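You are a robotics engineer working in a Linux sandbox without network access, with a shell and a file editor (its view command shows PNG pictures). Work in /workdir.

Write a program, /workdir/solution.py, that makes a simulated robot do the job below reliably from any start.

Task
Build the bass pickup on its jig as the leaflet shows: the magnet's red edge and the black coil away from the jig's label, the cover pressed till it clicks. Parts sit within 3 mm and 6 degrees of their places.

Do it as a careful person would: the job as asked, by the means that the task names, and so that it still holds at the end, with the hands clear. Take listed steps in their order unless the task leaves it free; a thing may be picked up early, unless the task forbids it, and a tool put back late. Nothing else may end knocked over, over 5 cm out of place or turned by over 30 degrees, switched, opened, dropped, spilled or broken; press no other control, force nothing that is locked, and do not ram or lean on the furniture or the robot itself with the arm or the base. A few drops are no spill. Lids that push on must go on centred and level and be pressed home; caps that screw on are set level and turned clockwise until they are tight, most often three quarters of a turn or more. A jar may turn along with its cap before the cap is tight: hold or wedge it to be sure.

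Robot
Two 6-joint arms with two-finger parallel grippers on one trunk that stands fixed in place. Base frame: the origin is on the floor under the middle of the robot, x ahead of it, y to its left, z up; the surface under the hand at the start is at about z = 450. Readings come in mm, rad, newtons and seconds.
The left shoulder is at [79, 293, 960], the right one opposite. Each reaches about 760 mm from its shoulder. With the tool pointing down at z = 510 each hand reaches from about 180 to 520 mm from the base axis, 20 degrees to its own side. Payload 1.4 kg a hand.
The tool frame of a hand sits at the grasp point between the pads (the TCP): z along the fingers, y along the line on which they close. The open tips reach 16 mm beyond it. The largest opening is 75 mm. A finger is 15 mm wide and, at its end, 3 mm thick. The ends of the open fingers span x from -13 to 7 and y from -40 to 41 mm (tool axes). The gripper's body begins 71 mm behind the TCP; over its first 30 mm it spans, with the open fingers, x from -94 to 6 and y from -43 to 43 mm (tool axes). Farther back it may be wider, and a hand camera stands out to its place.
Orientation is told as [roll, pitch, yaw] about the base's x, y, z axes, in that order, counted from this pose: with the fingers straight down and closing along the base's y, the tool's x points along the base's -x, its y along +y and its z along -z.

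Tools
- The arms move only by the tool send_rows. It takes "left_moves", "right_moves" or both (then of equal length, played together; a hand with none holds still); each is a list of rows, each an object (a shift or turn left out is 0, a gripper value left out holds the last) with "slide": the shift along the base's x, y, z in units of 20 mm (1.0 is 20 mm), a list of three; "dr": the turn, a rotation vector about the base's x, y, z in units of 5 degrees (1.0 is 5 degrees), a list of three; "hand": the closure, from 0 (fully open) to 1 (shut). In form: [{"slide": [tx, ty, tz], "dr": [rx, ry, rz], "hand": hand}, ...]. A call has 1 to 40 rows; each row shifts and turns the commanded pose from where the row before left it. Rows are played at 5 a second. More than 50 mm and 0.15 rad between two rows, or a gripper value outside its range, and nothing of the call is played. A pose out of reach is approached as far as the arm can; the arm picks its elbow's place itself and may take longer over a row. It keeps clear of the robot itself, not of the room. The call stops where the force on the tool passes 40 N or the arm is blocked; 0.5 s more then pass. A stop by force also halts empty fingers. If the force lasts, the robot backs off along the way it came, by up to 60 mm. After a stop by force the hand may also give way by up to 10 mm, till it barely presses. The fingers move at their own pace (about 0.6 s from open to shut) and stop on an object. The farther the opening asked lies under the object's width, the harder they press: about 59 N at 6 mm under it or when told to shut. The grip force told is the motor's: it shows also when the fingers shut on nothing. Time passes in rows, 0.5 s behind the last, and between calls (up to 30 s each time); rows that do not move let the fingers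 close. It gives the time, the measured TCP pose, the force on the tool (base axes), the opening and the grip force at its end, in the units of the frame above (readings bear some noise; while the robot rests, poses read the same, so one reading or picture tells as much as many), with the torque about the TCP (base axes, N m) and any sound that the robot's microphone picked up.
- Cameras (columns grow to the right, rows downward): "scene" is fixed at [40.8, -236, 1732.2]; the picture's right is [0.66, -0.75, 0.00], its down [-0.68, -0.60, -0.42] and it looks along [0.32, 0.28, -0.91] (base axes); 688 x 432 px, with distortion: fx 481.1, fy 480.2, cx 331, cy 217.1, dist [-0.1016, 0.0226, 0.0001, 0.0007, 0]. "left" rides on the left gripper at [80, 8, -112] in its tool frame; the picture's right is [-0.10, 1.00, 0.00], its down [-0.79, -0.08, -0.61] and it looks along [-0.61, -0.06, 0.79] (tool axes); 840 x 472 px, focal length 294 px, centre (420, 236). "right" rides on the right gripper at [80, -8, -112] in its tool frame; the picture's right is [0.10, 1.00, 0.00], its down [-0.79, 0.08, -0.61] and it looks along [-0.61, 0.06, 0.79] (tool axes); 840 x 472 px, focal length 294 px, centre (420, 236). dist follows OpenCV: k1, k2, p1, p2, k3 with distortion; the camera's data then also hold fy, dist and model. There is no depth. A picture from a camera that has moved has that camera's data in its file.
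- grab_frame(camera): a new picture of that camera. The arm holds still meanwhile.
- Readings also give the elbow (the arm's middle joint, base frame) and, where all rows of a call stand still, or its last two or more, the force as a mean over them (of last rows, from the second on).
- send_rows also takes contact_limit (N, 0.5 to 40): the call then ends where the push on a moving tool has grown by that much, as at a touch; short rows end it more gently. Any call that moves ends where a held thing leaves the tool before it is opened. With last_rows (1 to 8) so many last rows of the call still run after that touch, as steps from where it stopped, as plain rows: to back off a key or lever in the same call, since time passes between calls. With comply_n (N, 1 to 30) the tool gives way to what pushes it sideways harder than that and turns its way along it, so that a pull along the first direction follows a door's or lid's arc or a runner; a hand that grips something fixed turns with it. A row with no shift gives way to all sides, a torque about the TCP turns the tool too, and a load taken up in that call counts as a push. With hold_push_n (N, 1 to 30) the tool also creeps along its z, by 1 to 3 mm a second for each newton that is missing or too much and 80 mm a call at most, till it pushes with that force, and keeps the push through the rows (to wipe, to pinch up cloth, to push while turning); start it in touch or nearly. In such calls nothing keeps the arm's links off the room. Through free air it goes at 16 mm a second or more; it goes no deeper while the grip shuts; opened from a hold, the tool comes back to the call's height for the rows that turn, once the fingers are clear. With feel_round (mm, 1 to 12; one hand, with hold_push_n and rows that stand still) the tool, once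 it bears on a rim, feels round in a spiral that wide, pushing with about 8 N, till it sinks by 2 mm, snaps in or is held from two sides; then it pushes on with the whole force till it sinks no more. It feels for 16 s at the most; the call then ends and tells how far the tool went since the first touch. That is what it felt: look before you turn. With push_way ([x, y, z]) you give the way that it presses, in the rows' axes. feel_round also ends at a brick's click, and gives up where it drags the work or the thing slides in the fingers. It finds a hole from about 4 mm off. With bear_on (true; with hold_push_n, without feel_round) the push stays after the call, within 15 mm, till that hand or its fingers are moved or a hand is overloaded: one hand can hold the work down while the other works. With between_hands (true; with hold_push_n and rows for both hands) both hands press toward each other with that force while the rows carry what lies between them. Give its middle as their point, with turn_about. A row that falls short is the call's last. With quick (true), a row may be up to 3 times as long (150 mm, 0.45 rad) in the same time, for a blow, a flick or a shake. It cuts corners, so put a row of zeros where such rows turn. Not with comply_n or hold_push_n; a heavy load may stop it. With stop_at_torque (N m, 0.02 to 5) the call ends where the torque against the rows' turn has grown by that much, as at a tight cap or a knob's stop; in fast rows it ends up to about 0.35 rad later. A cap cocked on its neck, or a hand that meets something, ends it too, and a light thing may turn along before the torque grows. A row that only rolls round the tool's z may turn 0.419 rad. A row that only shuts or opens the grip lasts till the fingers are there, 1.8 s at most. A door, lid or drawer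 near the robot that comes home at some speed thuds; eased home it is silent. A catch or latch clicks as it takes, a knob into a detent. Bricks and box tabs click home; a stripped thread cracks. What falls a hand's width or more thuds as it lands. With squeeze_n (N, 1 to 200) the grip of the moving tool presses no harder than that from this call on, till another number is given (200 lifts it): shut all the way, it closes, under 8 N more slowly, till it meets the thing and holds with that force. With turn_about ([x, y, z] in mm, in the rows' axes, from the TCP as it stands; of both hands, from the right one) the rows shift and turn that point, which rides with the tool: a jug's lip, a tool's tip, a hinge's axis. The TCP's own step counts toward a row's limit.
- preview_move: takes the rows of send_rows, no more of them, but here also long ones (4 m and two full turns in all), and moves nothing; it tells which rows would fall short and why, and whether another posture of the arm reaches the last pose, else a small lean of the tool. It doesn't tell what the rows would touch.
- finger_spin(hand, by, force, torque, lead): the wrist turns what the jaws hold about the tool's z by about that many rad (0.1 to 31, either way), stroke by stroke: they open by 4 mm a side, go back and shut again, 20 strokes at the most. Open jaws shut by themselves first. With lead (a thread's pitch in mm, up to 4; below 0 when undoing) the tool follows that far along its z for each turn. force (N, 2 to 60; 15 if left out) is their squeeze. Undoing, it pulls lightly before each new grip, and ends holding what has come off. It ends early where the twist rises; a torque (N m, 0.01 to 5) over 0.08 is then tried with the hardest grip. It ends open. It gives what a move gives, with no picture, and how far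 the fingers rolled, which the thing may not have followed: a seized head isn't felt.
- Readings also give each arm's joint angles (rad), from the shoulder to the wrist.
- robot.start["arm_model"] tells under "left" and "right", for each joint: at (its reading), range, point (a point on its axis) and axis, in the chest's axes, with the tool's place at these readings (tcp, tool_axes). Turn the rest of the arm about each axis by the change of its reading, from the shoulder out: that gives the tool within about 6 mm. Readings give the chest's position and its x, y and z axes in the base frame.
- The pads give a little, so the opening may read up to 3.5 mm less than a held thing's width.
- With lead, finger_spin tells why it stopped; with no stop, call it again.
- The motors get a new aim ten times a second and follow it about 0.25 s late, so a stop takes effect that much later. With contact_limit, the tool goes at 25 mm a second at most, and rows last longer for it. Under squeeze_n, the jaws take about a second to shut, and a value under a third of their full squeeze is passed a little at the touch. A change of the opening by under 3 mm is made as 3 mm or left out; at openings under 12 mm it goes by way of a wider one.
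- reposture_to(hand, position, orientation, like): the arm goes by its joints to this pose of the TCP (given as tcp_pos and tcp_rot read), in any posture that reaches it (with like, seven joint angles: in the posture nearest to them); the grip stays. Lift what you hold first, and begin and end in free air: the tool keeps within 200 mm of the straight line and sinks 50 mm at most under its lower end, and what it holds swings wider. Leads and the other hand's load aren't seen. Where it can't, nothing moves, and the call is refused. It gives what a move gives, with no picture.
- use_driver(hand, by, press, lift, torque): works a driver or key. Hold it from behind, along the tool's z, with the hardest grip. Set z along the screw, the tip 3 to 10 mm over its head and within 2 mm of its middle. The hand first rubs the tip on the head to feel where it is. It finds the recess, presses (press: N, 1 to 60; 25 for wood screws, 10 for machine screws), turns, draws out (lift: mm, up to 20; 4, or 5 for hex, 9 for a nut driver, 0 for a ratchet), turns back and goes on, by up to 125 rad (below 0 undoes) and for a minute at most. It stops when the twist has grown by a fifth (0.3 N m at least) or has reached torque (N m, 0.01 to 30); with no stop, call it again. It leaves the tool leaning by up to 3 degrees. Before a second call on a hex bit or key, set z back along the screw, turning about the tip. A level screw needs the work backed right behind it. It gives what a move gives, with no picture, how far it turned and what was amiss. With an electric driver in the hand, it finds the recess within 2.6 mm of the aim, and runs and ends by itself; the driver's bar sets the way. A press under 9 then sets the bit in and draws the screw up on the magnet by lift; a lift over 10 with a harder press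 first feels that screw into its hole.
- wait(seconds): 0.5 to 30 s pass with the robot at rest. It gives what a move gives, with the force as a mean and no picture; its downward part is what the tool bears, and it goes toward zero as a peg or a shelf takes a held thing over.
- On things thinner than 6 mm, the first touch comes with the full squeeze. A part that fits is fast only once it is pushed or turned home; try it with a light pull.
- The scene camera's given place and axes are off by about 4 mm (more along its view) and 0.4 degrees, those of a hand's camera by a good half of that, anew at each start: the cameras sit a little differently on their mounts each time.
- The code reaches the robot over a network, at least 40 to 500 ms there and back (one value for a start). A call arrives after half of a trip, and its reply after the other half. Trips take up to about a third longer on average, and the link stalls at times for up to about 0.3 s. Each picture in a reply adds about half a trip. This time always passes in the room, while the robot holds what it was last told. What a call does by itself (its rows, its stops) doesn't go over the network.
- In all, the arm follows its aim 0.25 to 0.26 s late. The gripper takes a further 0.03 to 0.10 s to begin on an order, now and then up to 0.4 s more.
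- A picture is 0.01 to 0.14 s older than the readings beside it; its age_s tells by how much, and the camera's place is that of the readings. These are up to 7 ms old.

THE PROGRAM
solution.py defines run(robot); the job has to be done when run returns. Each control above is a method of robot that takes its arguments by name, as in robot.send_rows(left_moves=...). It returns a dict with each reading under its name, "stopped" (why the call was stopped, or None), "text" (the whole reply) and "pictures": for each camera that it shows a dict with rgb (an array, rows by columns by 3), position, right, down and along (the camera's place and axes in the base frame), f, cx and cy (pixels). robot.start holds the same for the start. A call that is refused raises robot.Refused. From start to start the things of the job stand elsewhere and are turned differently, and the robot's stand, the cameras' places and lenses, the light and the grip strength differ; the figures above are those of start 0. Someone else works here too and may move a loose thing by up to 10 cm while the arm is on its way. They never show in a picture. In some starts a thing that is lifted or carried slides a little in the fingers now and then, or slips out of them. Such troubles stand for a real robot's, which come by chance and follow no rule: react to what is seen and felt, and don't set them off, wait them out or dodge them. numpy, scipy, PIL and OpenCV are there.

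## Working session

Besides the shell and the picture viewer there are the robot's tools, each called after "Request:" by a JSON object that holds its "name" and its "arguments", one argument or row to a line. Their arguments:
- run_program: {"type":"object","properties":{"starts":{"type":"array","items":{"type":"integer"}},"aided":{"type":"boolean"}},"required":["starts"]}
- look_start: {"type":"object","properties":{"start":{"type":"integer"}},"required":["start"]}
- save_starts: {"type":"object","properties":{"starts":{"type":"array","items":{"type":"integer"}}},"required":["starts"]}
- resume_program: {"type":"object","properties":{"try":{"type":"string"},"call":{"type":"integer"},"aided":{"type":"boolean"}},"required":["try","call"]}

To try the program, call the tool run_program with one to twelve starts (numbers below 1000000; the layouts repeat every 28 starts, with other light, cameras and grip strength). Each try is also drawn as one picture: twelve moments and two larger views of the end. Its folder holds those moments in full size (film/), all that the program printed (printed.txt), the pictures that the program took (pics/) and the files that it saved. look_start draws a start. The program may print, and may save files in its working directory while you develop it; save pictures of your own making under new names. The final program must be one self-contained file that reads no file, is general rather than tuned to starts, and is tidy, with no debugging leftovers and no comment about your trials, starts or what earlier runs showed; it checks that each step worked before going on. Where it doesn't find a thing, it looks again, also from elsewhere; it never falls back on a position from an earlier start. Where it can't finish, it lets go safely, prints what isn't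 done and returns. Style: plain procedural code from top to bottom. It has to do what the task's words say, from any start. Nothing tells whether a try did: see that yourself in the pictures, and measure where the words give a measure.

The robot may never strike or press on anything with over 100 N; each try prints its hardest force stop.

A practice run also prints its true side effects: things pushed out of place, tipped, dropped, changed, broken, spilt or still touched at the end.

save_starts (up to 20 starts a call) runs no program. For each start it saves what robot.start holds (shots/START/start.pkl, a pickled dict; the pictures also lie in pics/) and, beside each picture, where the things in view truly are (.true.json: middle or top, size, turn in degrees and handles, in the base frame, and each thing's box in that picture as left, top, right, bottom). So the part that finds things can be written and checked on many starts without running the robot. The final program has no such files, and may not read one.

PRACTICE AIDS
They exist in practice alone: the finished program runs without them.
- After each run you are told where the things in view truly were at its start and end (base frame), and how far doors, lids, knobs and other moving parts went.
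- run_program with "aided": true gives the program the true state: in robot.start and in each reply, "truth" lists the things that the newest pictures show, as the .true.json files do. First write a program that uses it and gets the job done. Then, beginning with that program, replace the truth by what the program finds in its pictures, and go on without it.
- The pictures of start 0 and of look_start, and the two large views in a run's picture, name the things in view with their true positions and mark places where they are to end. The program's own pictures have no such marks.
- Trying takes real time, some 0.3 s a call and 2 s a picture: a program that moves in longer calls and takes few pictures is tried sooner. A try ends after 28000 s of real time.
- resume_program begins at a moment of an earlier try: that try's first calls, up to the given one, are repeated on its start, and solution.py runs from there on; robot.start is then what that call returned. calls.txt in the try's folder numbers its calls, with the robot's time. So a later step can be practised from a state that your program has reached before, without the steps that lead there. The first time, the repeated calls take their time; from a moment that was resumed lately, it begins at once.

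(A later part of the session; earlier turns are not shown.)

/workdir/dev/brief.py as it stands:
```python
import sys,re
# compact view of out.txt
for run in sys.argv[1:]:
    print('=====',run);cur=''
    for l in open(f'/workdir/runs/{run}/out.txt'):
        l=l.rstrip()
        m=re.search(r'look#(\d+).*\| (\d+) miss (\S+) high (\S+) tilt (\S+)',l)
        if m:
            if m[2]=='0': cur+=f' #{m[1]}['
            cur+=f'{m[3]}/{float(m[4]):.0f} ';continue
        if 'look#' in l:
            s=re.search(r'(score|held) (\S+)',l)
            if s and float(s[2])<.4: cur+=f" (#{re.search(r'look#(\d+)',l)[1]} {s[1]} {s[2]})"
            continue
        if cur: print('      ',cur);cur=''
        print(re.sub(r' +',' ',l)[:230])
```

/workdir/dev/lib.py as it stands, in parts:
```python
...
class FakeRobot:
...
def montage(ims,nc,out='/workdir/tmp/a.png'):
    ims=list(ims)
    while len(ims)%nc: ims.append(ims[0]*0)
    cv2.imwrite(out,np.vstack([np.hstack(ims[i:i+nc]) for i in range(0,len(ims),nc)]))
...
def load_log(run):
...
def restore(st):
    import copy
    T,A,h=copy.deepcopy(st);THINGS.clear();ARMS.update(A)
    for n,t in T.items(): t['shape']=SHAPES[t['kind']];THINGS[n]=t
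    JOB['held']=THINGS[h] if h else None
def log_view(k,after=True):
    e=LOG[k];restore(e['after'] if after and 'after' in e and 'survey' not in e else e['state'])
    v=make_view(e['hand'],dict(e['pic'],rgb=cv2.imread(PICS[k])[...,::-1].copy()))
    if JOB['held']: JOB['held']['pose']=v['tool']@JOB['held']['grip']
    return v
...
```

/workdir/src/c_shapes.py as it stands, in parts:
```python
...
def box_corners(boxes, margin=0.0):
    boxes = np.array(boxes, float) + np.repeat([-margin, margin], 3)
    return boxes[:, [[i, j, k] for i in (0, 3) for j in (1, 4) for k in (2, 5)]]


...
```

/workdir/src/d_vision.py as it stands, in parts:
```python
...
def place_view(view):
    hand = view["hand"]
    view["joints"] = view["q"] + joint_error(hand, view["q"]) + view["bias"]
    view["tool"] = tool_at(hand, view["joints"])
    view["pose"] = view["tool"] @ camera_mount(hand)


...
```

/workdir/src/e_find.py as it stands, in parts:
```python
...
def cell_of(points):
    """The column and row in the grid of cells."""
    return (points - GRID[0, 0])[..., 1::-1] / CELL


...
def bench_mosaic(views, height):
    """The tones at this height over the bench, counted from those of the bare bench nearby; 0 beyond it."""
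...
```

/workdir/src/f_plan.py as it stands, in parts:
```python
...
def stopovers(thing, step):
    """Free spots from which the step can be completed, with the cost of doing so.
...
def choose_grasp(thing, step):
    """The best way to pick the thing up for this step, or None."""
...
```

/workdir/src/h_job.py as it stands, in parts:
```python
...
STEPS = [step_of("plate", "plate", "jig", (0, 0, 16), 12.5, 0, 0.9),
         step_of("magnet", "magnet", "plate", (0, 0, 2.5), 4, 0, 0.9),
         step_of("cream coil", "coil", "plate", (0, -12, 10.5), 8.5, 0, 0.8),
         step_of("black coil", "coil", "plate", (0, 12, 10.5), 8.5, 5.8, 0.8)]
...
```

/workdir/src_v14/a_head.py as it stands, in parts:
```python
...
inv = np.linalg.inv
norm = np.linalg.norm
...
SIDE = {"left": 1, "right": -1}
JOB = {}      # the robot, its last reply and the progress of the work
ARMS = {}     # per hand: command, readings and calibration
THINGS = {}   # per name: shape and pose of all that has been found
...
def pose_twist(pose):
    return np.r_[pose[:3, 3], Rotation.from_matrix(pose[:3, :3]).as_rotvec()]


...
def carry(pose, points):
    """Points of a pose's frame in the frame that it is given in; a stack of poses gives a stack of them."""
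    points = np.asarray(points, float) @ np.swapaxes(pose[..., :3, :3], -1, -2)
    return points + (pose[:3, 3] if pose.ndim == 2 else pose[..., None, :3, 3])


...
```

Request:
{"name": "run_program", "arguments": {
  "starts": [1,5,8,11,12,14,15,16,19]
}}

```text
start 1: the program ran to its end; ended at 1710 s after 821 calls; force stops 0; side effects: none; picture: runs/027_start1/film.png
truly, at the start (base frame, mm): base plate middle [364.0, 235.0, 749.0], turned 171.0 degrees; bar magnet middle [524.0, -215.0, 744.0], turned -86.0 degrees; black coil middle [357.0, -118.0, 746.0], turned -69.0 degrees; cream coil middle [589.0, -257.0, 746.0], turned -133.0 degrees; pole piece middle [585.0, -75.0, 752.0], turned 163.0 degrees; pole piece middle [332.0, 133.0, 752.0], turned -44.0 degrees; pole piece middle [328.0, 36.0, 752.0], turned 87.0 degrees; pole piece middle [424.0, -154.0, 752.0], turned 101.0 degrees; pole piece middle [330.0, -1.0, 752.0], turned 24.0 degrees; pole piece middle [239.0, -178.0, 752.0], turned -137.0 degrees; pole piece middle [540.0, -64.0, 752.0], turned 72.0 degrees; pole piece middle [545.0, 117.0, 745.0], turned 90.0 degrees; mounting ring middle [556.0, 17.0, 745.0], turned -2.0 degrees; pickup cover middle [283.0, -98.0, 751.0], turned -86.0 degrees; pointer knob middle [362.0, 327.0, 749.0], turned -70.0 degrees; pointer knob middle [428.0, 327.0, 749.0], turned -125.0 degrees
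truly, at the end (base frame, mm): base plate middle [423.0, -35.0, 765.0], turned 90.0 degrees; bar magnet middle [423.0, -36.0, 762.0], turned -90.0 degrees; black coil middle [435.0, -35.0, 772.0], turned 90.0 degrees; cream coil middle [411.0, -35.0, 772.0], turned -90.0 degrees; pole piece middle [435.0, -25.0, 771.0], turned 164.0 degrees; pole piece middle [411.0, -25.0, 771.0], turned -28.0 degrees; pole piece middle [411.0, -63.0, 771.0], turned -105.0 degrees; pole piece middle [435.0, -44.0, 771.0], turned -64.0 degrees; pole piece middle [435.0, -63.0, 771.0], turned -169.0 degrees; pole piece middle [435.0, -6.0, 771.0], turned 88.0 degrees; pole piece middle [411.0, -6.0, 771.0], turned -123.0 degrees; pole piece middle [410.0, -45.0, 771.0], turned 15.0 degrees; mounting ring middle [423.0, -35.0, 764.0], turned 90.0 degrees; pickup cover middle [423.0, -35.0, 770.0], turned -90.0 degrees; pilot lens middle [273.0, 400.0, 750.0], turned -90.0 degrees; fuse cap middle [333.0, 400.0, 753.0], turned -90.0 degrees
real 1642 cpu 214 MB 318 seated 14 surveys 3 misses 1 lost 0

start 5: the program ran to its end; ended at 1794 s after 1211 calls; force stops 0; side effects: none; picture: runs/027_start5/film.png
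truly, at the start (base frame, mm): base plate middle [343.0, 105.0, 757.0], turned -90.0 degrees; bar magnet middle [324.0, -171.0, 744.0], turned -83.0 degrees; black coil middle [666.0, -18.0, 746.0], turned 101.0 degrees; cream coil middle [406.0, -121.0, 746.0], turned 147.0 degrees; pole piece middle [481.0, 116.0, 752.0], turned 163.0 degrees; pole piece middle [557.0, 266.0, 752.0], turned -20.0 degrees; pole piece middle [620.0, -135.0, 752.0], turned 17.0 degrees; pole piece middle [409.0, 249.0, 752.0], turned 82.0 degrees; pole piece middle [497.0, -82.0, 752.0], turned 59.0 degrees; pole piece middle [633.0, 129.0, 752.0], turned 80.0 degrees; pole piece middle [516.0, 244.0, 752.0], turned 71.0 degrees; pole piece middle [392.0, 213.0, 752.0], turned -64.0 degrees; mounting ring middle [584.0, 36.0, 745.0], turned -88.0 degrees; pickup cover middle [296.0, -57.0, 751.0], turned -81.0 degrees; pilot lens middle [323.0, 450.0, 750.0], turned -90.0 degrees; fuse cap middle [383.0, 450.0, 753.0], turned -90.0 degrees
truly, at the end (base frame, mm): base plate middle [473.0, 14.0, 765.0], turned -91.0 degrees; bar magnet middle [473.0, 14.0, 762.0], turned -91.0 degrees; black coil middle [486.0, 24.0, 772.0], turned 86.0 degrees; cream coil middle [461.0, 14.0, 772.0], turned -91.0 degrees; pole piece middle [481.0, 116.0, 752.0], turned 163.0 degrees; pole piece middle [557.0, 266.0, 752.0], turned -20.0 degrees; pole piece middle [620.0, -135.0, 752.0], turned 17.0 degrees; pole piece middle [409.0, 249.0, 752.0], turned 82.0 degrees; pole piece middle [497.0, -82.0, 752.0], turned 59.0 degrees; pole piece middle [633.0, 129.0, 752.0], turned 80.0 degrees; pole piece middle [516.0, 244.0, 752.0], turned 71.0 degrees; pole piece middle [392.0, 213.0, 752.0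], turned -64.0 degrees; mounting ring middle [584.0, 36.0, 745.0], turned -88.0 degrees; pickup cover middle [296.0, -57.0, 751.0], turned -81.0 degrees; pointer knob middle [412.0, 376.0, 749.0], turned -70.0 degrees; pilot lens middle [323.0, 450.0, 750.0], turned -90.0 degrees
real 1861 cpu 229 MB 310 seated 3 surveys 5 misses 2 lost 3  JOB['setbacks']>3: raise SystemExit('capped')
                                                         ^^^^^^^^^^^^^^^^^^^^^^^^^^
SystemExit: capped

start 8: the program ran to its end; ended at 853 s after 450 calls; force stops 0; side effects: none; picture: runs/027_start8/film.png
truly, at the start (base frame, mm): base plate middle [243.0, 105.0, 757.0], turned -90.0 degrees; bar magnet middle [356.0, -100.0, 744.0], turned 167.0 degrees; black coil middle [216.0, -196.0, 746.0], turned -133.0 degrees; cream coil middle [441.0, -155.0, 746.0], turned 167.0 degrees; pole piece middle [288.0, 275.0, 752.0], turned 143.0 degrees; pole piece middle [470.0, 0.0, 752.0], turned -162.0 degrees; pole piece middle [372.0, 114.0, 752.0], turned -14.0 degrees; pole piece middle [490.0, -98.0, 752.0], turned -15.0 degrees; pole piece middle [428.0, -10.0, 752.0], turned 36.0 degrees; pole piece middle [578.0, 88.0, 752.0], turned -163.0 degrees; pole piece middle [436.0, 93.0, 752.0], turned -66.0 degrees; mounting ring middle [535.0, -3.0, 745.0], turned 87.0 degrees; pickup cover middle [239.0, -68.0, 751.0], turned 101.0 degrees; pointer knob middle [312.0, 377.0, 749.0], turned -70.0 degrees; pointer knob middle [378.0, 377.0, 749.0], turned -125.0 degrees; pointer knob middle [444.0, 376.0, 749.0], turned -50.0 degrees
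truly, at the end (base frame, mm): base plate middle [373.0, 14.0, 765.0], turned -90.0 degrees; bar magnet middle [373.0, 15.0, 762.0], turned -90.0 degrees; black coil middle [216.0, -196.0, 746.0], turned -133.0 degrees; cream coil middle [360.0, 14.0, 772.0], turned -90.0 degrees; pole piece middle [288.0, 275.0, 752.0], turned 143.0 degrees; pole piece middle [470.0, 0.0, 752.0], turned -162.0 degrees; pole piece middle [372.0, 114.0, 752.0], turned -14.0 degrees; pole piece middle [490.0, -98.0, 752.0], turned -15.0 degrees; pole piece middle [178.0, 73.0, 752.0], turned 5.0 degrees; pole piece middle [428.0, -10.0, 752.0], turned 36.0 degrees; pole piece middle [578.0, 88.0, 752.0], turned -163.0 degrees; pole piece middle [436.0, 93.0, 752.0], turned -66.0 degrees; mounting ring middle [535.0, -3.0, 745.0], turned 87.0 degrees; pickup cover middle [239.0, -68.0, 751.0], turned 101.0 degrees; pointer knob middle [312.0, 377.0, 749.0], turned -70.0 degrees; pointer knob middle [378.0, 377.0, 749.0], turned -125.0 degrees
real 808 cpu 138 MB 301 seated 3 surveys 4 misses 0 lost 0  JOB['setbacks']>3: raise SystemExit('capped')
                                                         ^^^^^^^^^^^^^^^^^^^^^^^^^^
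SystemExit: capped

start 11: the program ran to its end; ended at 780 s after 391 calls; force stops 0; side effects: none; picture: runs/027_start11/film.png
truly, at the start (base frame, mm): base plate middle [355.0, 105.0, 755.0], turned 10.0 degrees; bar magnet middle [524.0, -91.0, 744.0], turned -9.0 degrees; black coil middle [632.0, -109.0, 746.0], turned -73.0 degrees; cream coil middle [328.0, -143.0, 746.0], turned 10.0 degrees; pole piece middle [419.0, 312.0, 752.0], turned -96.0 degrees; pole piece middle [644.0, 225.0, 752.0], turned -69.0 degrees; pole piece middle [323.0, 235.0, 752.0], turned -163.0 degrees; pole piece middle [547.0, 155.0, 752.0], turned 18.0 degrees; pole piece middle [637.0, 170.0, 752.0], turned 26.0 degrees; pole piece middle [375.0, 215.0, 752.0], turned -112.0 degrees; pole piece middle [646.0, 126.0, 752.0], turned 178.0 degrees; pole piece middle [539.0, 323.0, 752.0], turned 20.0 degrees; mounting ring middle [600.0, 48.0, 745.0], turned 159.0 degrees; pickup cover middle [363.0, -44.0, 751.0], turned 93.0 degrees; pointer knob middle [412.0, 426.0, 749.0], turned -70.0 degrees; pointer knob middle [478.0, 427.0, 749.0], turned -125.0 degrees
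truly, at the end (base frame, mm): base plate middle [472.0, 64.0, 765.0], turned -90.0 degrees; bar magnet middle [472.0, 64.0, 762.0], turned -90.0 degrees; black coil middle [632.0, -109.0, 746.0], turned -73.0 degrees; cream coil middle [328.0, -143.0, 746.0], turned 10.0 degrees; pole piece middle [419.0, 312.0, 752.0], turned -96.0 degrees; pole piece middle [644.0, 225.0, 752.0], turned -69.0 degrees; pole piece middle [323.0, 235.0, 752.0], turned -163.0 degrees; pole piece middle [547.0, 155.0, 752.0], turned 18.0 degrees; pole piece middle [637.0, 170.0, 752.0], turned 26.0 degrees; pole piece middle [375.0, 215.0, 752.0], turned -112.0 degrees; pole piece middle [646.0, 126.0, 752.0], turned 178.0 degrees; pole piece middle [539.0, 323.0, 752.0], turned 20.0 degrees; mounting ring middle [600.0, 48.0, 745.0], turned 159.0 degrees; pickup cover middle [363.0, -44.0, 751.0], turned 93.0 degrees; pointer knob middle [412.0, 426.0, 749.0], turned -70.0 degrees; pilot lens middle [323.0, 500.0, 750.0], turned -90.0 degrees
real 790 cpu 127 MB 298 seated 2 surveys 4 misses 0 lost 0  JOB['setbacks']>3: raise SystemExit('capped')
                                                         ^^^^^^^^^^^^^^^^^^^^^^^^^^
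SystemExit: capped

start 12: the program ran to its end; ended at 1581 s after 846 calls; force stops 0; side effects: none; picture: runs/027_start12/film.png
truly, at the start (base frame, mm): base plate middle [357.0, 107.0, 756.0], turned 93.0 degrees; bar magnet middle [531.0, 59.0, 744.0], turned 81.0 degrees; black coil middle [659.0, -157.0, 746.0], turned 103.0 degrees; cream coil middle [492.0, -114.0, 746.0], turned -91.0 degrees; pole piece middle [455.0, 271.0, 752.0], turned -150.0 degrees; pole piece middle [290.0, 96.0, 752.0], turned -130.0 degrees; pole piece middle [496.0, 320.0, 752.0], turned -177.0 degrees; pole piece middle [421.0, 261.0, 756.0], turned 174.0 degrees; pole piece middle [393.0, 15.0, 752.0], turned 154.0 degrees; pole piece middle [570.0, 169.0, 752.0], turned 158.0 degrees; pole piece middle [575.0, 115.0, 752.0], turned -9.0 degrees; pole piece middle [427.0, 320.0, 752.0], turned 176.0 degrees; mounting ring middle [609.0, 1.0, 745.0], turned -91.0 degrees; pickup cover middle [344.0, -82.0, 751.0], turned 91.0 degrees; pointer knob middle [412.0, 427.0, 749.0], turned -70.0 degrees; pointer knob middle [478.0, 428.0, 749.0], turned -125.0 degrees
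truly, at the end (base frame, mm): base plate middle [473.0, 65.0, 765.0], turned 90.0 degrees; black coil middle [485.0, 66.0, 772.0], turned -90.0 degrees; cream coil middle [461.0, 65.0, 772.0], turned -90.0 degrees; pole piece middle [461.0, 36.0, 771.0], turned -166.0 degrees; pole piece middle [485.0, 94.0, 771.0], turned 65.0 degrees; pole piece middle [485.0, 37.0, 771.0], turned -15.0 degrees; pole piece middle [461.0, 56.0, 771.0], turned -24.0 degrees; pole piece middle [485.0, 75.0, 771.0], turned 1.0 degrees; pole piece middle [461.0, 75.0, 771.0], turned 145.0 degrees; pole piece middle [461.0, 94.0, 771.0], turned -159.0 degrees; pole piece middle [485.0, 56.0, 771.0], turned 159.0 degrees; mounting ring middle [473.0, 66.0, 764.0], turned -90.0 degrees; pickup cover middle [473.0, 65.0, 770.0], turned 90.0 degrees; pilot lens middle [323.0, 500.0, 750.0], turned -90.0 degrees; fuse cap middle [383.0, 500.0, 753.0], turned -90.0 degrees; pointer knob middle [412.0, 427.0, 749.0], turned -70.0 degrees
real 1460 cpu 158 MB 315 seated 14 surveys 2 misses 0 lost 0

start 14: the program ran to its end; ended at 2325 s after 1283 calls; force stops 0; side effects: none; picture: runs/027_start14/film.png
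truly, at the start (base frame, mm): base plate middle [307.0, 182.0, 757.0], turned -49.0 degrees; bar magnet middle [346.0, -112.0, 744.0], turned 152.0 degrees; black coil middle [638.0, -108.0, 746.0], turned 93.0 degrees; cream coil middle [525.0, 160.0, 746.0], turned 168.0 degrees; pole piece middle [316.0, 368.0, 752.0], turned -75.0 degrees; pole piece middle [363.0, -9.0, 752.0], turned 59.0 degrees; pole piece middle [432.0, -115.0, 752.0], turned 82.0 degrees; pole piece middle [322.0, 40.0, 752.0], turned 169.0 degrees; pole piece middle [382.0, 319.0, 752.0], turned -56.0 degrees; pole piece middle [521.0, -140.0, 752.0], turned -160.0 degrees; pole piece middle [409.0, 162.0, 752.0], turned -144.0 degrees; pole piece middle [379.0, 379.0, 752.0], turned -83.0 degrees; mounting ring middle [536.0, 20.0, 745.0], turned -58.0 degrees; pickup cover middle [246.0, -44.0, 751.0], turned 76.0 degrees; pointer knob middle [362.0, 427.0, 749.0], turned -70.0 degrees; pointer knob middle [428.0, 428.0, 749.0], turned -125.0 degrees
truly, at the end (base frame, mm): black coil middle [435.0, 65.0, 772.0], turned 89.0 degrees; cream coil middle [411.0, 66.0, 772.0], turned 89.0 degrees; pole piece middle [436.0, 94.0, 771.0], turned 90.0 degrees; pole piece middle [435.0, 37.0, 771.0], turned -6.0 degrees; pole piece middle [411.0, 56.0, 771.0], turned 68.0 degrees; pole piece middle [411.0, 37.0, 771.0], turned -26.0 degrees; pole piece middle [412.0, 94.0, 771.0], turned 76.0 degrees; pole piece middle [435.0, 55.0, 771.0], turned 14.0 degrees; pole piece middle [411.0, 75.0, 771.0], turned 7.0 degrees; pole piece middle [435.0, 75.0, 771.0], turned -109.0 degrees; mounting ring middle [423.0, 65.0, 764.0], turned -90.0 degrees; pickup cover middle [423.0, 66.0,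 770.0], turned 90.0 degrees; pilot lens middle [273.0, 500.0, 750.0], turned -90.0 degrees; fuse cap middle [333.0, 500.0, 753.0], turned -90.0 degrees; pointer knob middle [362.0, 427.0, 749.0], turned -70.0 degrees; valve shield middle [398.0, 500.0, 769.0], turned -90.0 degrees
real 2255 cpu 322 MB 323 seated 14 surveys 7 misses 6 lost 1

start 15: the program ran to its end; ended at 1542 s after 782 calls; force stops 0; side effects: none; picture: runs/027_start15/film.png
truly, at the start (base frame, mm): base plate middle [197.0, 177.0, 754.0], turned -72.0 degrees; bar magnet middle [219.0, -155.0, 744.0], turned 93.0 degrees; black coil middle [523.0, -158.0, 746.0], turned 123.0 degrees; cream coil middle [408.0, -144.0, 746.0], turned 161.0 degrees; pole piece middle [476.0, 286.0, 752.0], turned 67.0 degrees; pole piece middle [293.0, 29.0, 752.0], turned -177.0 degrees; pole piece middle [344.0, -79.0, 752.0], turned 57.0 degrees; pole piece middle [293.0, 297.0, 752.0], turned -42.0 degrees; pole piece middle [374.0, 111.0, 752.0], turned 14.0 degrees; pole piece middle [502.0, -79.0, 752.0], turned -36.0 degrees; pole piece middle [338.0, 112.0, 752.0], turned -174.0 degrees; pole piece middle [426.0, -35.0, 752.0], turned -178.0 degrees; mounting ring middle [496.0, 67.0, 745.0], turned -85.0 degrees; pickup cover middle [232.0, -7.0, 751.0], turned -106.0 degrees; pointer knob middle [312.0, 377.0, 749.0], turned -70.0 degrees; pointer knob middle [378.0, 377.0, 749.0], turned -125.0 degrees
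truly, at the end (base frame, mm): base plate middle [197.0, 177.0, 754.0], turned -72.0 degrees; bar magnet middle [219.0, -155.0, 744.0], turned 93.0 degrees; black coil middle [523.0, -158.0, 746.0], turned 123.0 degrees; cream coil middle [408.0, -144.0, 746.0], turned 161.0 degrees; pole piece middle [476.0, 286.0, 752.0], turned 67.0 degrees; pole piece middle [293.0, 29.0, 752.0], turned -177.0 degrees; pole piece middle [344.0, -79.0, 752.0], turned 57.0 degrees; pole piece middle [293.0, 297.0, 752.0], turned -42.0 degrees; pole piece middle [374.0, 111.0, 752.0], turned 14.0 degrees; pole piece middle [502.0, -79.0, 752.0], turned -36.0 degrees; pole piece middle [338.0, 112.0, 752.0], turned -174.0 degrees; pole piece middle [426.0, -35.0, 752.0], turned -178.0 degrees; mounting ring middle [496.0, 67.0, 745.0], turned -85.0 degrees; pickup cover middle [232.0, -7.0, 751.0], turned -106.0 degrees; pointer knob middle [312.0, 377.0, 749.0], turned -70.0 degrees; pointer knob middle [378.0, 377.0, 749.0], turned -125.0 degrees
real 1201 cpu 174 MB 303 seated 0 surveys 4 misses 0 lost 0  JOB['setbacks']>3: raise SystemExit('capped')
                                                         ^^^^^^^^^^^^^^^^^^^^^^^^^^
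SystemExit: capped

start 16: the program ran to its end; ended at 2728 s after 1589 calls; force stops 0; side effects: none; picture: runs/027_start16/film.png
truly, at the start (base frame, mm): base plate middle [305.0, 63.0, 757.0], turned -87.0 degrees; bar magnet middle [635.0, -60.0, 744.0], turned -94.0 degrees; black coil middle [332.0, -227.0, 746.0], turned -154.0 degrees; cream coil middle [429.0, -217.0, 746.0], turned 83.0 degrees; pole piece middle [469.0, 56.0, 752.0], turned 145.0 degrees; pole piece middle [370.0, 73.0, 752.0], turned 2.0 degrees; pole piece middle [456.0, 234.0, 752.0], turned 149.0 degrees; pole piece middle [645.0, 11.0, 752.0], turned -76.0 degrees; pole piece middle [330.0, 201.0, 752.0], turned -126.0 degrees; pole piece middle [494.0, -256.0, 752.0], turned -168.0 degrees; pole piece middle [352.0, 106.0, 745.0], turned 92.0 degrees; pole piece middle [303.0, 215.0, 752.0], turned -89.0 degrees; mounting ring middle [541.0, 8.0, 745.0], turned -101.0 degrees; pickup cover middle [278.0, -125.0, 751.0], turned 142.0 degrees; pilot lens middle [273.0, 400.0, 750.0], turned -90.0 degrees; fuse cap middle [333.0, 400.0, 753.0], turned -90.0 degrees
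truly, at the end (base frame, mm): base plate middle [422.0, -35.0, 765.0], turned -90.0 degrees; black coil middle [435.0, -35.0, 772.0], turned -90.0 degrees; cream coil middle [411.0, -34.0, 772.0], turned 90.0 degrees; pole piece middle [435.0, -25.0, 771.0], turned -36.0 degrees; pole piece middle [411.0, -25.0, 771.0], turned -174.0 degrees; pole piece middle [411.0, -6.0, 771.0], turned -57.0 degrees; pole piece middle [435.0, -44.0, 771.0], turned -106.0 degrees; pole piece middle [411.0, -44.0, 771.0], turned 175.0 degrees; pole piece middle [435.0, -63.0, 771.0], turned -134.0 degrees; pole piece middle [411.0, -62.0, 771.0], turned -46.0 degrees; pole piece middle [434.0, -6.0, 771.0], turned 18.0 degrees; mounting ring middle [541.0, 8.0, 745.0], turned -101.0 degrees; pickup cover middle [278.0, -125.0, 751.0], turned 142.0 degrees; fuse cap middle [333.0, 400.0, 753.0], turned -90.0 degrees; pilot lens middle [273.0, 400.0, 750.0], turned -90.0 degrees; valve shield middle [398.0, 400.0, 769.0], turned -90.0 degrees
real 2739 cpu 351 MB 309 seated 12 surveys 7 misses 13 lost 0  JOB['setbacks']>3: raise SystemExit('capped')
                                                         ^^^^^^^^^^^^^^^^^^^^^^^^^^
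SystemExit: capped

start 19: the program ran to its end; ended at 1479 s after 736 calls; force stops 0; side effects: none; picture: runs/027_start19/film.png
truly, at the start (base frame, mm): base plate middle [232.0, 85.0, 757.0], turned 80.0 degrees; bar magnet middle [241.0, -225.0, 744.0], turned 107.0 degrees; black coil middle [336.0, -169.0, 746.0], turned 85.0 degrees; cream coil middle [460.0, -184.0, 746.0], turned -4.0 degrees; pole piece middle [424.0, -15.0, 752.0], turned -100.0 degrees; pole piece middle [293.0, 62.0, 752.0], turned -56.0 degrees; pole piece middle [327.0, 186.0, 752.0], turned -43.0 degrees; pole piece middle [572.0, -75.0, 752.0], turned -80.0 degrees; pole piece middle [395.0, 240.0, 752.0], turned -11.0 degrees; pole piece middle [310.0, -48.0, 752.0], turned 173.0 degrees; pole piece middle [554.0, 106.0, 752.0], turned -28.0 degrees; pole piece middle [383.0, -130.0, 752.0], turned 9.0 degrees; mounting ring middle [500.0, -79.0, 745.0], turned -96.0 degrees; pickup cover middle [222.0, -61.0, 751.0], turned -62.0 degrees; pointer knob middle [312.0, 327.0, 749.0], turned -70.0 degrees; pointer knob middle [378.0, 327.0, 749.0], turned -125.0 degrees
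truly, at the end (base frame, mm): base plate middle [372.0, -36.0, 765.0], turned 90.0 degrees; black coil middle [385.0, -36.0, 772.0], turned 90.0 degrees; cream coil middle [360.0, -35.0, 772.0], turned 90.0 degrees; pole piece middle [424.0, -15.0, 752.0], turned -100.0 degrees; pole piece middle [385.0, -64.0, 771.0], turned -78.0 degrees; pole piece middle [360.0, -7.0, 771.0], turned 125.0 degrees; pole piece middle [385.0, -45.0, 771.0], turned -78.0 degrees; pole piece middle [384.0, -26.0, 771.0], turned -24.0 degrees; pole piece middle [360.0, -26.0, 771.0], turned 18.0 degrees; pole piece middle [385.0, -7.0, 771.0], turned -57.0 degrees; pole piece middle [361.0, -45.0, 771.0], turned -39.0 degrees; mounting ring middle [500.0, -79.0, 745.0], turned -96.0 degrees; pickup cover middle [222.0, -61.0, 751.0], turned -62.0 degrees; pointer knob middle [312.0, 327.0, 749.0], turned -70.0 degrees; fuse cap middle [283.0, 400.0, 753.0], turned -90.0 degrees; pilot lens middle [223.0, 400.0, 750.0], turned -90.0 degrees
real 1441 cpu 230 MB 299 seated 11 surveys 4 misses 2 lost 0  JOB['setbacks']>3: raise SystemExit('capped')
                                                         ^^^^^^^^^^^^^^^^^^^^^^^^^^
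SystemExit: capped
```

```bash
cd /workdir; python dev/brief.py 027_start8 027_start11 027_start15 | grep -v -E 'dip True|at place|built' | cut -c1-200 | awk '!/SURVEY/{print} /SURVEY/{print substr($0,1,130)}' | head -110
```

```text
===== 027_start8
 138 SURVEY#27 True cover:0.74 ring:0.72 cream c:0.65 black c:0.72 magnet:0.87 plate:0.75^ pole 1:0.56 pole 2:0.50 pole 3:0.49 pol
 138 PLAN plate right 1.07 (251,92) yaw90 lean5 tip [-10. 0. 5.] skew 0.00 open 66
        #29[2.0/2  #30[1.2/2 
       0.9/-1 
 199 pick True open 47.00 off [-0.8 0. -0.5 0. -0.3 0. ]
 199 to ('jig', True, '(382,2) yaw90 lean5')
        #34[1.8/-0 0.9/-0 
 225 enter True [-0. -0.2 0.6 0.1 -0.1 -0.1] [-0.7, -0.7, 0.6]
 232 place True
 232 SEATED plate True [ 0.1 -0.2 0.5 -0.1 -0.2 -0.1]
 232 PLAN magnet right 1.38 (363,-101) yaw-12 lean-0 tip [4. 0. 2.] skew 0.00 open 31
        #39[0.9/0  #40[1.3/1 0.9/1 
 262 pick True open 12.20 off [0.7 0. 1.2 0. 0. 0. ]
 262 to ('plate', True, '(382,11) yaw90 lean1')
        #44[0.9/1 
 287 enter True [-0.1 0.5 0.6 -0. 0.4 -0. ] [-0.3, -1.5, 1.1]
 293 place True
 293 SEATED magnet True [-0. 0.4 0.4 -0.4 -0.3 0. ]
 293 PLAN cream coil right 1.35 (443,-153) yaw-13 lean0 tip [10. 0. 2.] skew 0.00 open 41
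        #48[1.4/1  #49[1.3/0 0.8/0 
 319 pick True open 22.30 off [0.4 0. 0. 0. 0.2 0. ]
 319 to ('plate', True, '(370,5) yaw90 lean-0')
        #53[0.6/1 
 344 enter True [ 1. -0.4 0.8 -0.3 -0.2 0. ] [1.3, 1.4, 0.6]
 350 place True
 350 SEATED cream coil True [ 0.2 -0.2 -0.2 0.1 0.8 -0.1]
 350 PLAN black coil none
 492 SURVEY#83 True cover:0.74 ring:0.78 black c:0.71 rest:0.80 pole 1:0.54 pole 2:0.48 pole 3:0.47 pole 4:0.47 pole 5:0.46 pole 6
 492 PLAN black coil none
 650 SURVEY#111 True rest:0.80 cover:0.75 ring:0.83 black c:0.71 pole 1:0.50 pole 2:0.48 pole 3:0.47 pole 4:0.46 pole 5:0.44 pole 
 650 PLAN black coil none
 817 SURVEY#139 True rest:0.80 cover:0.75 ring:0.81 black c:0.78 pole 1:0.53 pole 2:0.50 pole 3:0.49 pole 4:0.46 pole 5:0.46 pole 
 817 PLAN black coil none
Traceback (most recent call last):
 File "solution.py", line 1903, in run
 try: _run(robot)
 ~~~~^^^^^^^
 File "solution.py", line 1834, in run
 known = (known or find_everything(survey(), step)) and build_in(step)
 ~~~~~~^^
 File "solution.py", line 1473, in survey
 views.append(take_view(hand))
 ~~~~~~~~~^^^^^^
 File "solution.py", line 1462, in take_view
 return make_view(hand, reply["pictures"][hand])
 File "solution.py", line 1866, in make_view
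 if JOB['reply']['time_s']>2700 or JOB['setbacks']>3: raise SystemExit('capped')
 ^^^^^^^^^^^^^^^^^^^^^^^^^^
SystemExit: capped

===== 027_start11
 135 SURVEY#27 True cover:0.76 ring:0.77 cream c:0.62^ black c:0.74 magnet:0.84 plate:0.73^ rest:0.76 pole 1:0.56 pole 2:0.56 pole
 135 PLAN plate left 1.02 (349,111) yaw12 lean2 tip [-10. 0. 4.] skew 0.00 open 66
        #29[2.9/-0  #30[2.1/2 
       2.1/1 0.3/1 
 198 pick True open 47.00 off [ 0.3 0. 1. 0. -0.2 0. ]
 198 to ('jig', True, '(477,88) yaw-88 lean-1')
        #35[2.4/0 1.0/1 1.4/-1 0.7/-1 
 228 enter True [ 0.3 -0.5 1.6 -0.2 -0. -0. ] [0.5, -1.1, 1.3]
 234 place True
 234 SEATED plate True [ 0.4 -0.5 0.6 0.4 -0.1 -0.1]
 234 PLAN magnet left 4.45 (521,-74) yaw-7 lean35 tip [-4. 0. 5.] skew 0.00 open 31
        #42[0.9/0  #43[2.1/-1 0.3/-0 
 263 pick True open 12.20 off [-0.4 0. -0.1 0. -0.4 0. ]
 263 to ('plate', True, '(477,92) yaw-88 lean35')
        #47[1.2/0 1.2/-0 0.5/-0 
 293 enter True [-0.4 -0.1 0.4 -0. 0.3 0. ] [-2.2, 0.8, 0.2]
 300 place True
 300 SEATED magnet True [-0.1 -0. 0.6 -0.6 0.5 0.2]
 300 PLAN cream coil none
 430 SURVEY#79 True rest:0.76 cover:0.78 ring:0.81 cream c:0.63 pole 1:0.59 pole 2:0.59 pole 3:0.58 pole 4:0.51 pole 5:0.51 pole 6
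 430 PLAN cream coil none
 587 SURVEY#107 True rest:0.76 cover:0.80 ring:0.82 cream c:0.65 black c:0.74 pole 1:0.59 pole 2:0.55 pole 3:0.55 pole 4:0.54 pole
 587 PLAN cream coil none
 744 SURVEY#135 True rest:0.76 cover:0.77 ring:0.82 cream c:0.69 black c:0.74 pole 1:0.57 pole 2:0.56 pole 3:0.55 pole 4:0.55 pole
 744 PLAN cream coil none
Traceback (most recent call last):
 File "solution.py", line 1903, in run
 try: _run(robot)
 ~~~~^^^^^^^
 File "solution.py", line 1834, in run
 known = (known or find_everything(survey(), step)) and build_in(step)
 ~~~~~~^^
 File "solution.py", line 1473, in survey
 views.append(take_view(hand))
 ~~~~~~~~~^^^^^^
 File "solution.py", line 1462, in take_view
 return make_view(hand, reply["pictures"][hand])
 File "solution.py", line 1866, in make_view
 if JOB['reply']['time_s']>2700 or JOB['setbacks']>3: raise SystemExit('capped')
 ^^^^^^^^^^^^^^^^^^^^^^^^^^
SystemExit: capped

===== 027_start15
 144 SURVEY#27 True cover:0.75 ring:0.68 cream c:0.69 black c:0.71 magnet:0.79 plate:0.77^ rest:0.73 pole 1:0.58 pole 2:0.55 pole 
 144 PLAN plate right 13.37 (212,141) yaw124 lean46 tip [-32. 0. 8.] skew 15.00 open 72
        #29[3.7/9 
 209 dip False 8.35 [-1.78 -2.04 -6.49] [0.5, 1.8, -2.1]
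       3.9/3 3.9/4 3.7/4 3.6/4  #34[11.0/24 12.9/23 14.5/22 12.6/21 13.5/21 15.8/21 14.3/22 15.8/22 15.9/22 14.8/23 13.4/24 14.0/25 13.3/24 14.0/25 13.9/25 14.0/25 14.7/24 15.0/24 15.1/24 14.0/26 13.6
 335 pick False open 72.50 off
 416 !!CUT None
 481 SURVEY#85 True rest:0.73 cover:0.78 ring:0.79 cream c:0.63 black c:0.63 magnet:0.77 plate:0.75^ pole 1:0.53 pole 2:0.52 pole 
 481 PLAN plate right 13.97 (212,141) yaw124 lean46 tip [-32. 0. 8.] skew 15.00 open 72
        #87[2.2/7 
       1.5/1  #89[9.8/21 11.9/20 11.3/20 12.1/20 12.6/20 12.7/19 12.0/20 12.8/19 12.3/20 11.1/20 12.5/20 14.2/19 14.9/19 17.4/19 17.5/20 21.4/20 19.8/31 19.5/32 22.9/35 24.2/39 25.4/42 25.1/45 24.1/40
 657 pick False open 71.90 off
 741 !!CUT None
 802 SURVEY#140 True rest:0.73 cover:0.75 ring:0.80 cream c:0.77 black c:0.75 magnet:0.78 plate:0.75^ pole 1:0.54 pole 2:0.53 pole
 802 PLAN plate right 14.49 (210,154) yaw139 lean46 tip [-20. 0. 8.] skew 30.00 open 75
```

```bash
cd /workdir && python dev/brief.py 027_start5 | grep -v -E 'dip True|at place|built' | cut -c1-170 | awk '/PLAN black/{p=1} p' | head -70
```

```text
 610 PLAN black coil right 15.05 (659,-49) yaw55 lean50 tip [-10. 0. 11.] skew 45.00 open 67
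        #118[3.5/-5 
       0.9/4 
       1.7/3  #121[1.7/2 
       1.3/-3 
       1.4/3 
       1.2/-0 
 656 pick True open 22.10 off [ 0. 0. -0.5 0. 0.1 0. ]
 656 to ('plate', True, '(484,-14) yaw89 lean50')
        #127[1.8/-5 4.2/5 4.9/-3 4.5/-9 1.3/-7 
       1.6/7 3.5/-2 1.4/-1 1.1/-1 
 711 enter True [-0.7 -1.6 5.1 0. 0.2 0.1] [2.2, -0.4, -0.4]
 716 place True
 716 SEATED black coil False [ 0. -0.3 2.3 0.6 0.8 0.5]
 844 SURVEY#165 True rest:0.70 cover:0.79 ring:0.84 black c:0.74^ pole 1:0.59 pole 2:0.57 pole 3:0.56 pole 4:0.56 pole 5:0.55 pole 6:0.54 pole 7:0.50 pole 8:0.48
 844 PLAN black coil left 11.22 (485,51) yaw-118 lean15 tip [32. 0. 8.] skew 30.00 open 54
        #167[1.7/-1  #168[2.2/4 
 901 dip False 2.81 [-0.18 -0.53 -0.24] [0.1, -0.6, 2.6]
       2.4/3 
 912 dip False 2.30 [0.68 0.66 0.13] [-0.1, -0.4, 0.6]
       2.8/3 
 924 dip False 1.94 [ 0.32 -0.34 -0.07] [-1.6, 0.4, 2.4]
       2.2/4 
 935 dip False 2.70 [ 0.03 0.45 -0.19] [1.9, -1.6, 2.7]
       2.1/4 
 948 dip False 3.30 [ 0.08 -0.33 -0.21] [-0.2, -1.5, 3.7]
       2.1/4 
 959 dip False 2.82 [-0. 0. 0.1] [-1.8, 0.5, 3.2]
       2.2/4 
 971 dip False 2.53 [0.13 0.22 0.02] [0.2, -0.1, 3.8]
       2.1/4 
 982 dip False 2.69 [-0.02 -0.45 0.11] [-0.5, -0.1, 3.7]
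       2.1/4 
 993 dip False 2.94 [ 0.12 0.35 -0.1 ] [-1.8, 0.7, 3.1]
       2.1/4 
 1006 dip False 3.10 [0.02 0.11 0. ] [1.8, -0.6, 3.7]
       2.1/4 
 1018 dip False 3.20 [ 0.11 0.58 -0.18] [5.8, -4.7, 3.2]
       2.1/4 
 1029 dip False 2.47 [-0.23 -0.81 0.2 ] [-1.8, 0.8, 3.2]
       2.1/4 
 1042 dip False 3.19 [0.01 0.11 0.1 ] [0.2, -0.2, 2.9]
       2.1/4 
 1053 dip False 2.78 [ 0.14 0.26 -0.31] [-2.0, 0.0, 3.9]
       2.1/4 
 1064 dip False 2.82 [ 0.03 -0.17 0.23] [1.5, -1.2, 4.0]
       2.2/4 
 1077 dip False 3.10 [ 0.57 0.71 -0.21] [2.4, -1.1, 4.2]
       2.2/4 
 1090 dip False 3.07 [-0.71 -0.55 -0.12] [-0.6, -0.3, 3.0]
       2.2/4 
 1102 dip False 3.21 [-0.28 -0.7 -0.01] [-4.1, 2.2, 2.4]
       2.2/4 
 1114 dip False 3.13 [ 0.6 0.6 -0. ] [-0.6, 0.4, 3.9]
       2.3/4 
 1117 LOST black coil 0.00 [469.34 17.78 770.17]
 1117 pick False open 0.00 off
 1244 SURVEY#215 True rest:0.70 cover:0.78 ring:0.83 black c:0.80^ pole 1:0.59 pole 2:0.59 pole 3:0.58 pole 4:0.57 pole 5:0.55 pole 6:0.52 pole 7:0.52 pole 8:0.48
 1244 PLAN black coil right 4.49 (460,-6) yaw88 lean15 tip [-10. 0. 8.] skew 0.00 open 41
        #217[3.5/-0 1.8/0  #219[2.8/6 
 1300 dip False 5.34 [-0.66 1.62 -0.19] [3.3, 2.7, 4.7]
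       2.3/7 
 1313 dip False 5.64 [ 0.32 -0.48 0.02] [2.5, 2.6, 4.7]
       2.6/7 
 1328 dip False 6.36 [ 0.37 0.01 -0.15] [2.8, 2.0, 3.5]
       3.6/5 
 1340 dip False 4.45 [ 0.2 -0.58 -0.08] [-0.8, -2.2, 4.4]
       3.8/6 
 1353 dip False 5.41 [-0.54 0.88 -0. ] [-3.7, -2.0, 3.3]
       2.8/7 
```

```bash
cd /workdir && cat >> dev/lib.py <<'E'
def log_state(run,last):
    load_log(run);restore(LOG[last]['after']);JOB.update(bare=LOG[last]['bare'],robot=FakeRobot(),let_go={},misses=[],setbacks=0)
def desc(T): return f"({T[0,3]:.0f},{T[1,3]:.0f}) yaw{np.degrees(np.arctan2(-T[0,1],T[1,1])):.0f} lean{np.degrees(np.arcsin(-T[2,0])):.0f}"
def plan_text(r): return r and f"{r['hand']} {r['cost']:.1f} {desc(r['pose']@r['approach'])} tip {carry(r['grasp'],[.6,0,16]).round()} skew {np.degrees(norm(pose_twist(inv(r['grasp'])@r['approach'])[3:])):.0f} open {r['opening']:.0f}"
def step_named(n): return next(s for s in STEPS if s['name']==n)
def top_view(run,last,sc=2.4):
    load_log(run);A=LOG[last]['after'][1];V=[]
    for k in range(last-27,last+1):
        v=log_view(k,False)
        for h in SIDE: ARMS[h]['errors']=A[h]['errors']
        place_view(v);V.append(v)
    restore(LOG[last]['after'])
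    m=bench_mosaic(V,12);im=cv2.resize(np.clip(np.exp(m)*135-10,0,255).astype(np.uint8)[...,::-1],None,fx=sc,fy=sc)
    for t in THINGS.values():
        for c in box_corners(t['shape']['boxes']):
            if t['kind']!='leaflet': cv2.polylines(im,[cv2.convexHull(((cell_of(carry(t['pose'],c))+.5)*sc).astype(np.int32))],1,(255,0,255) if t['loose'] else (0,200,0),1)
    return im[::-1,::-1]
E
cat > tmp/q1.py <<'E'
exec(open('/workdir/dev/lib.py').read())
ims=[]
for run,last,n in (('027_start11',79,'cream coil'),('027_start8',83,'black coil'),('027_start15',27,'plate'),('027_start19',-1,'')):
    if last<0: load_log(run);last=max(k for k,e in enumerate(LOG) if e.get('survey'))
    ims.append(top_view(run,last,2)[100:])
    log_state(run,last)
    if n: print(run,plan_text(choose_grasp(THINGS[n],step_named(n))),len(stopovers(THINGS[n],step_named(n))[0]))
montage(ims,2)
E
python tmp/q1.py
```

```text
027_start11 left 1.7 (348,-132) yaw-168 lean-5 tip [10.  0.  3.] skew 0 open 41 220
027_start8 left 5.9 (245,-178) yaw-133 lean30 tip [20.  0.  9.] skew 0 open 41 530
027_start15 left 9.6 (208,143) yaw-71 lean-26 tip [-32.   0.   7.] skew 0 open 66 0
```

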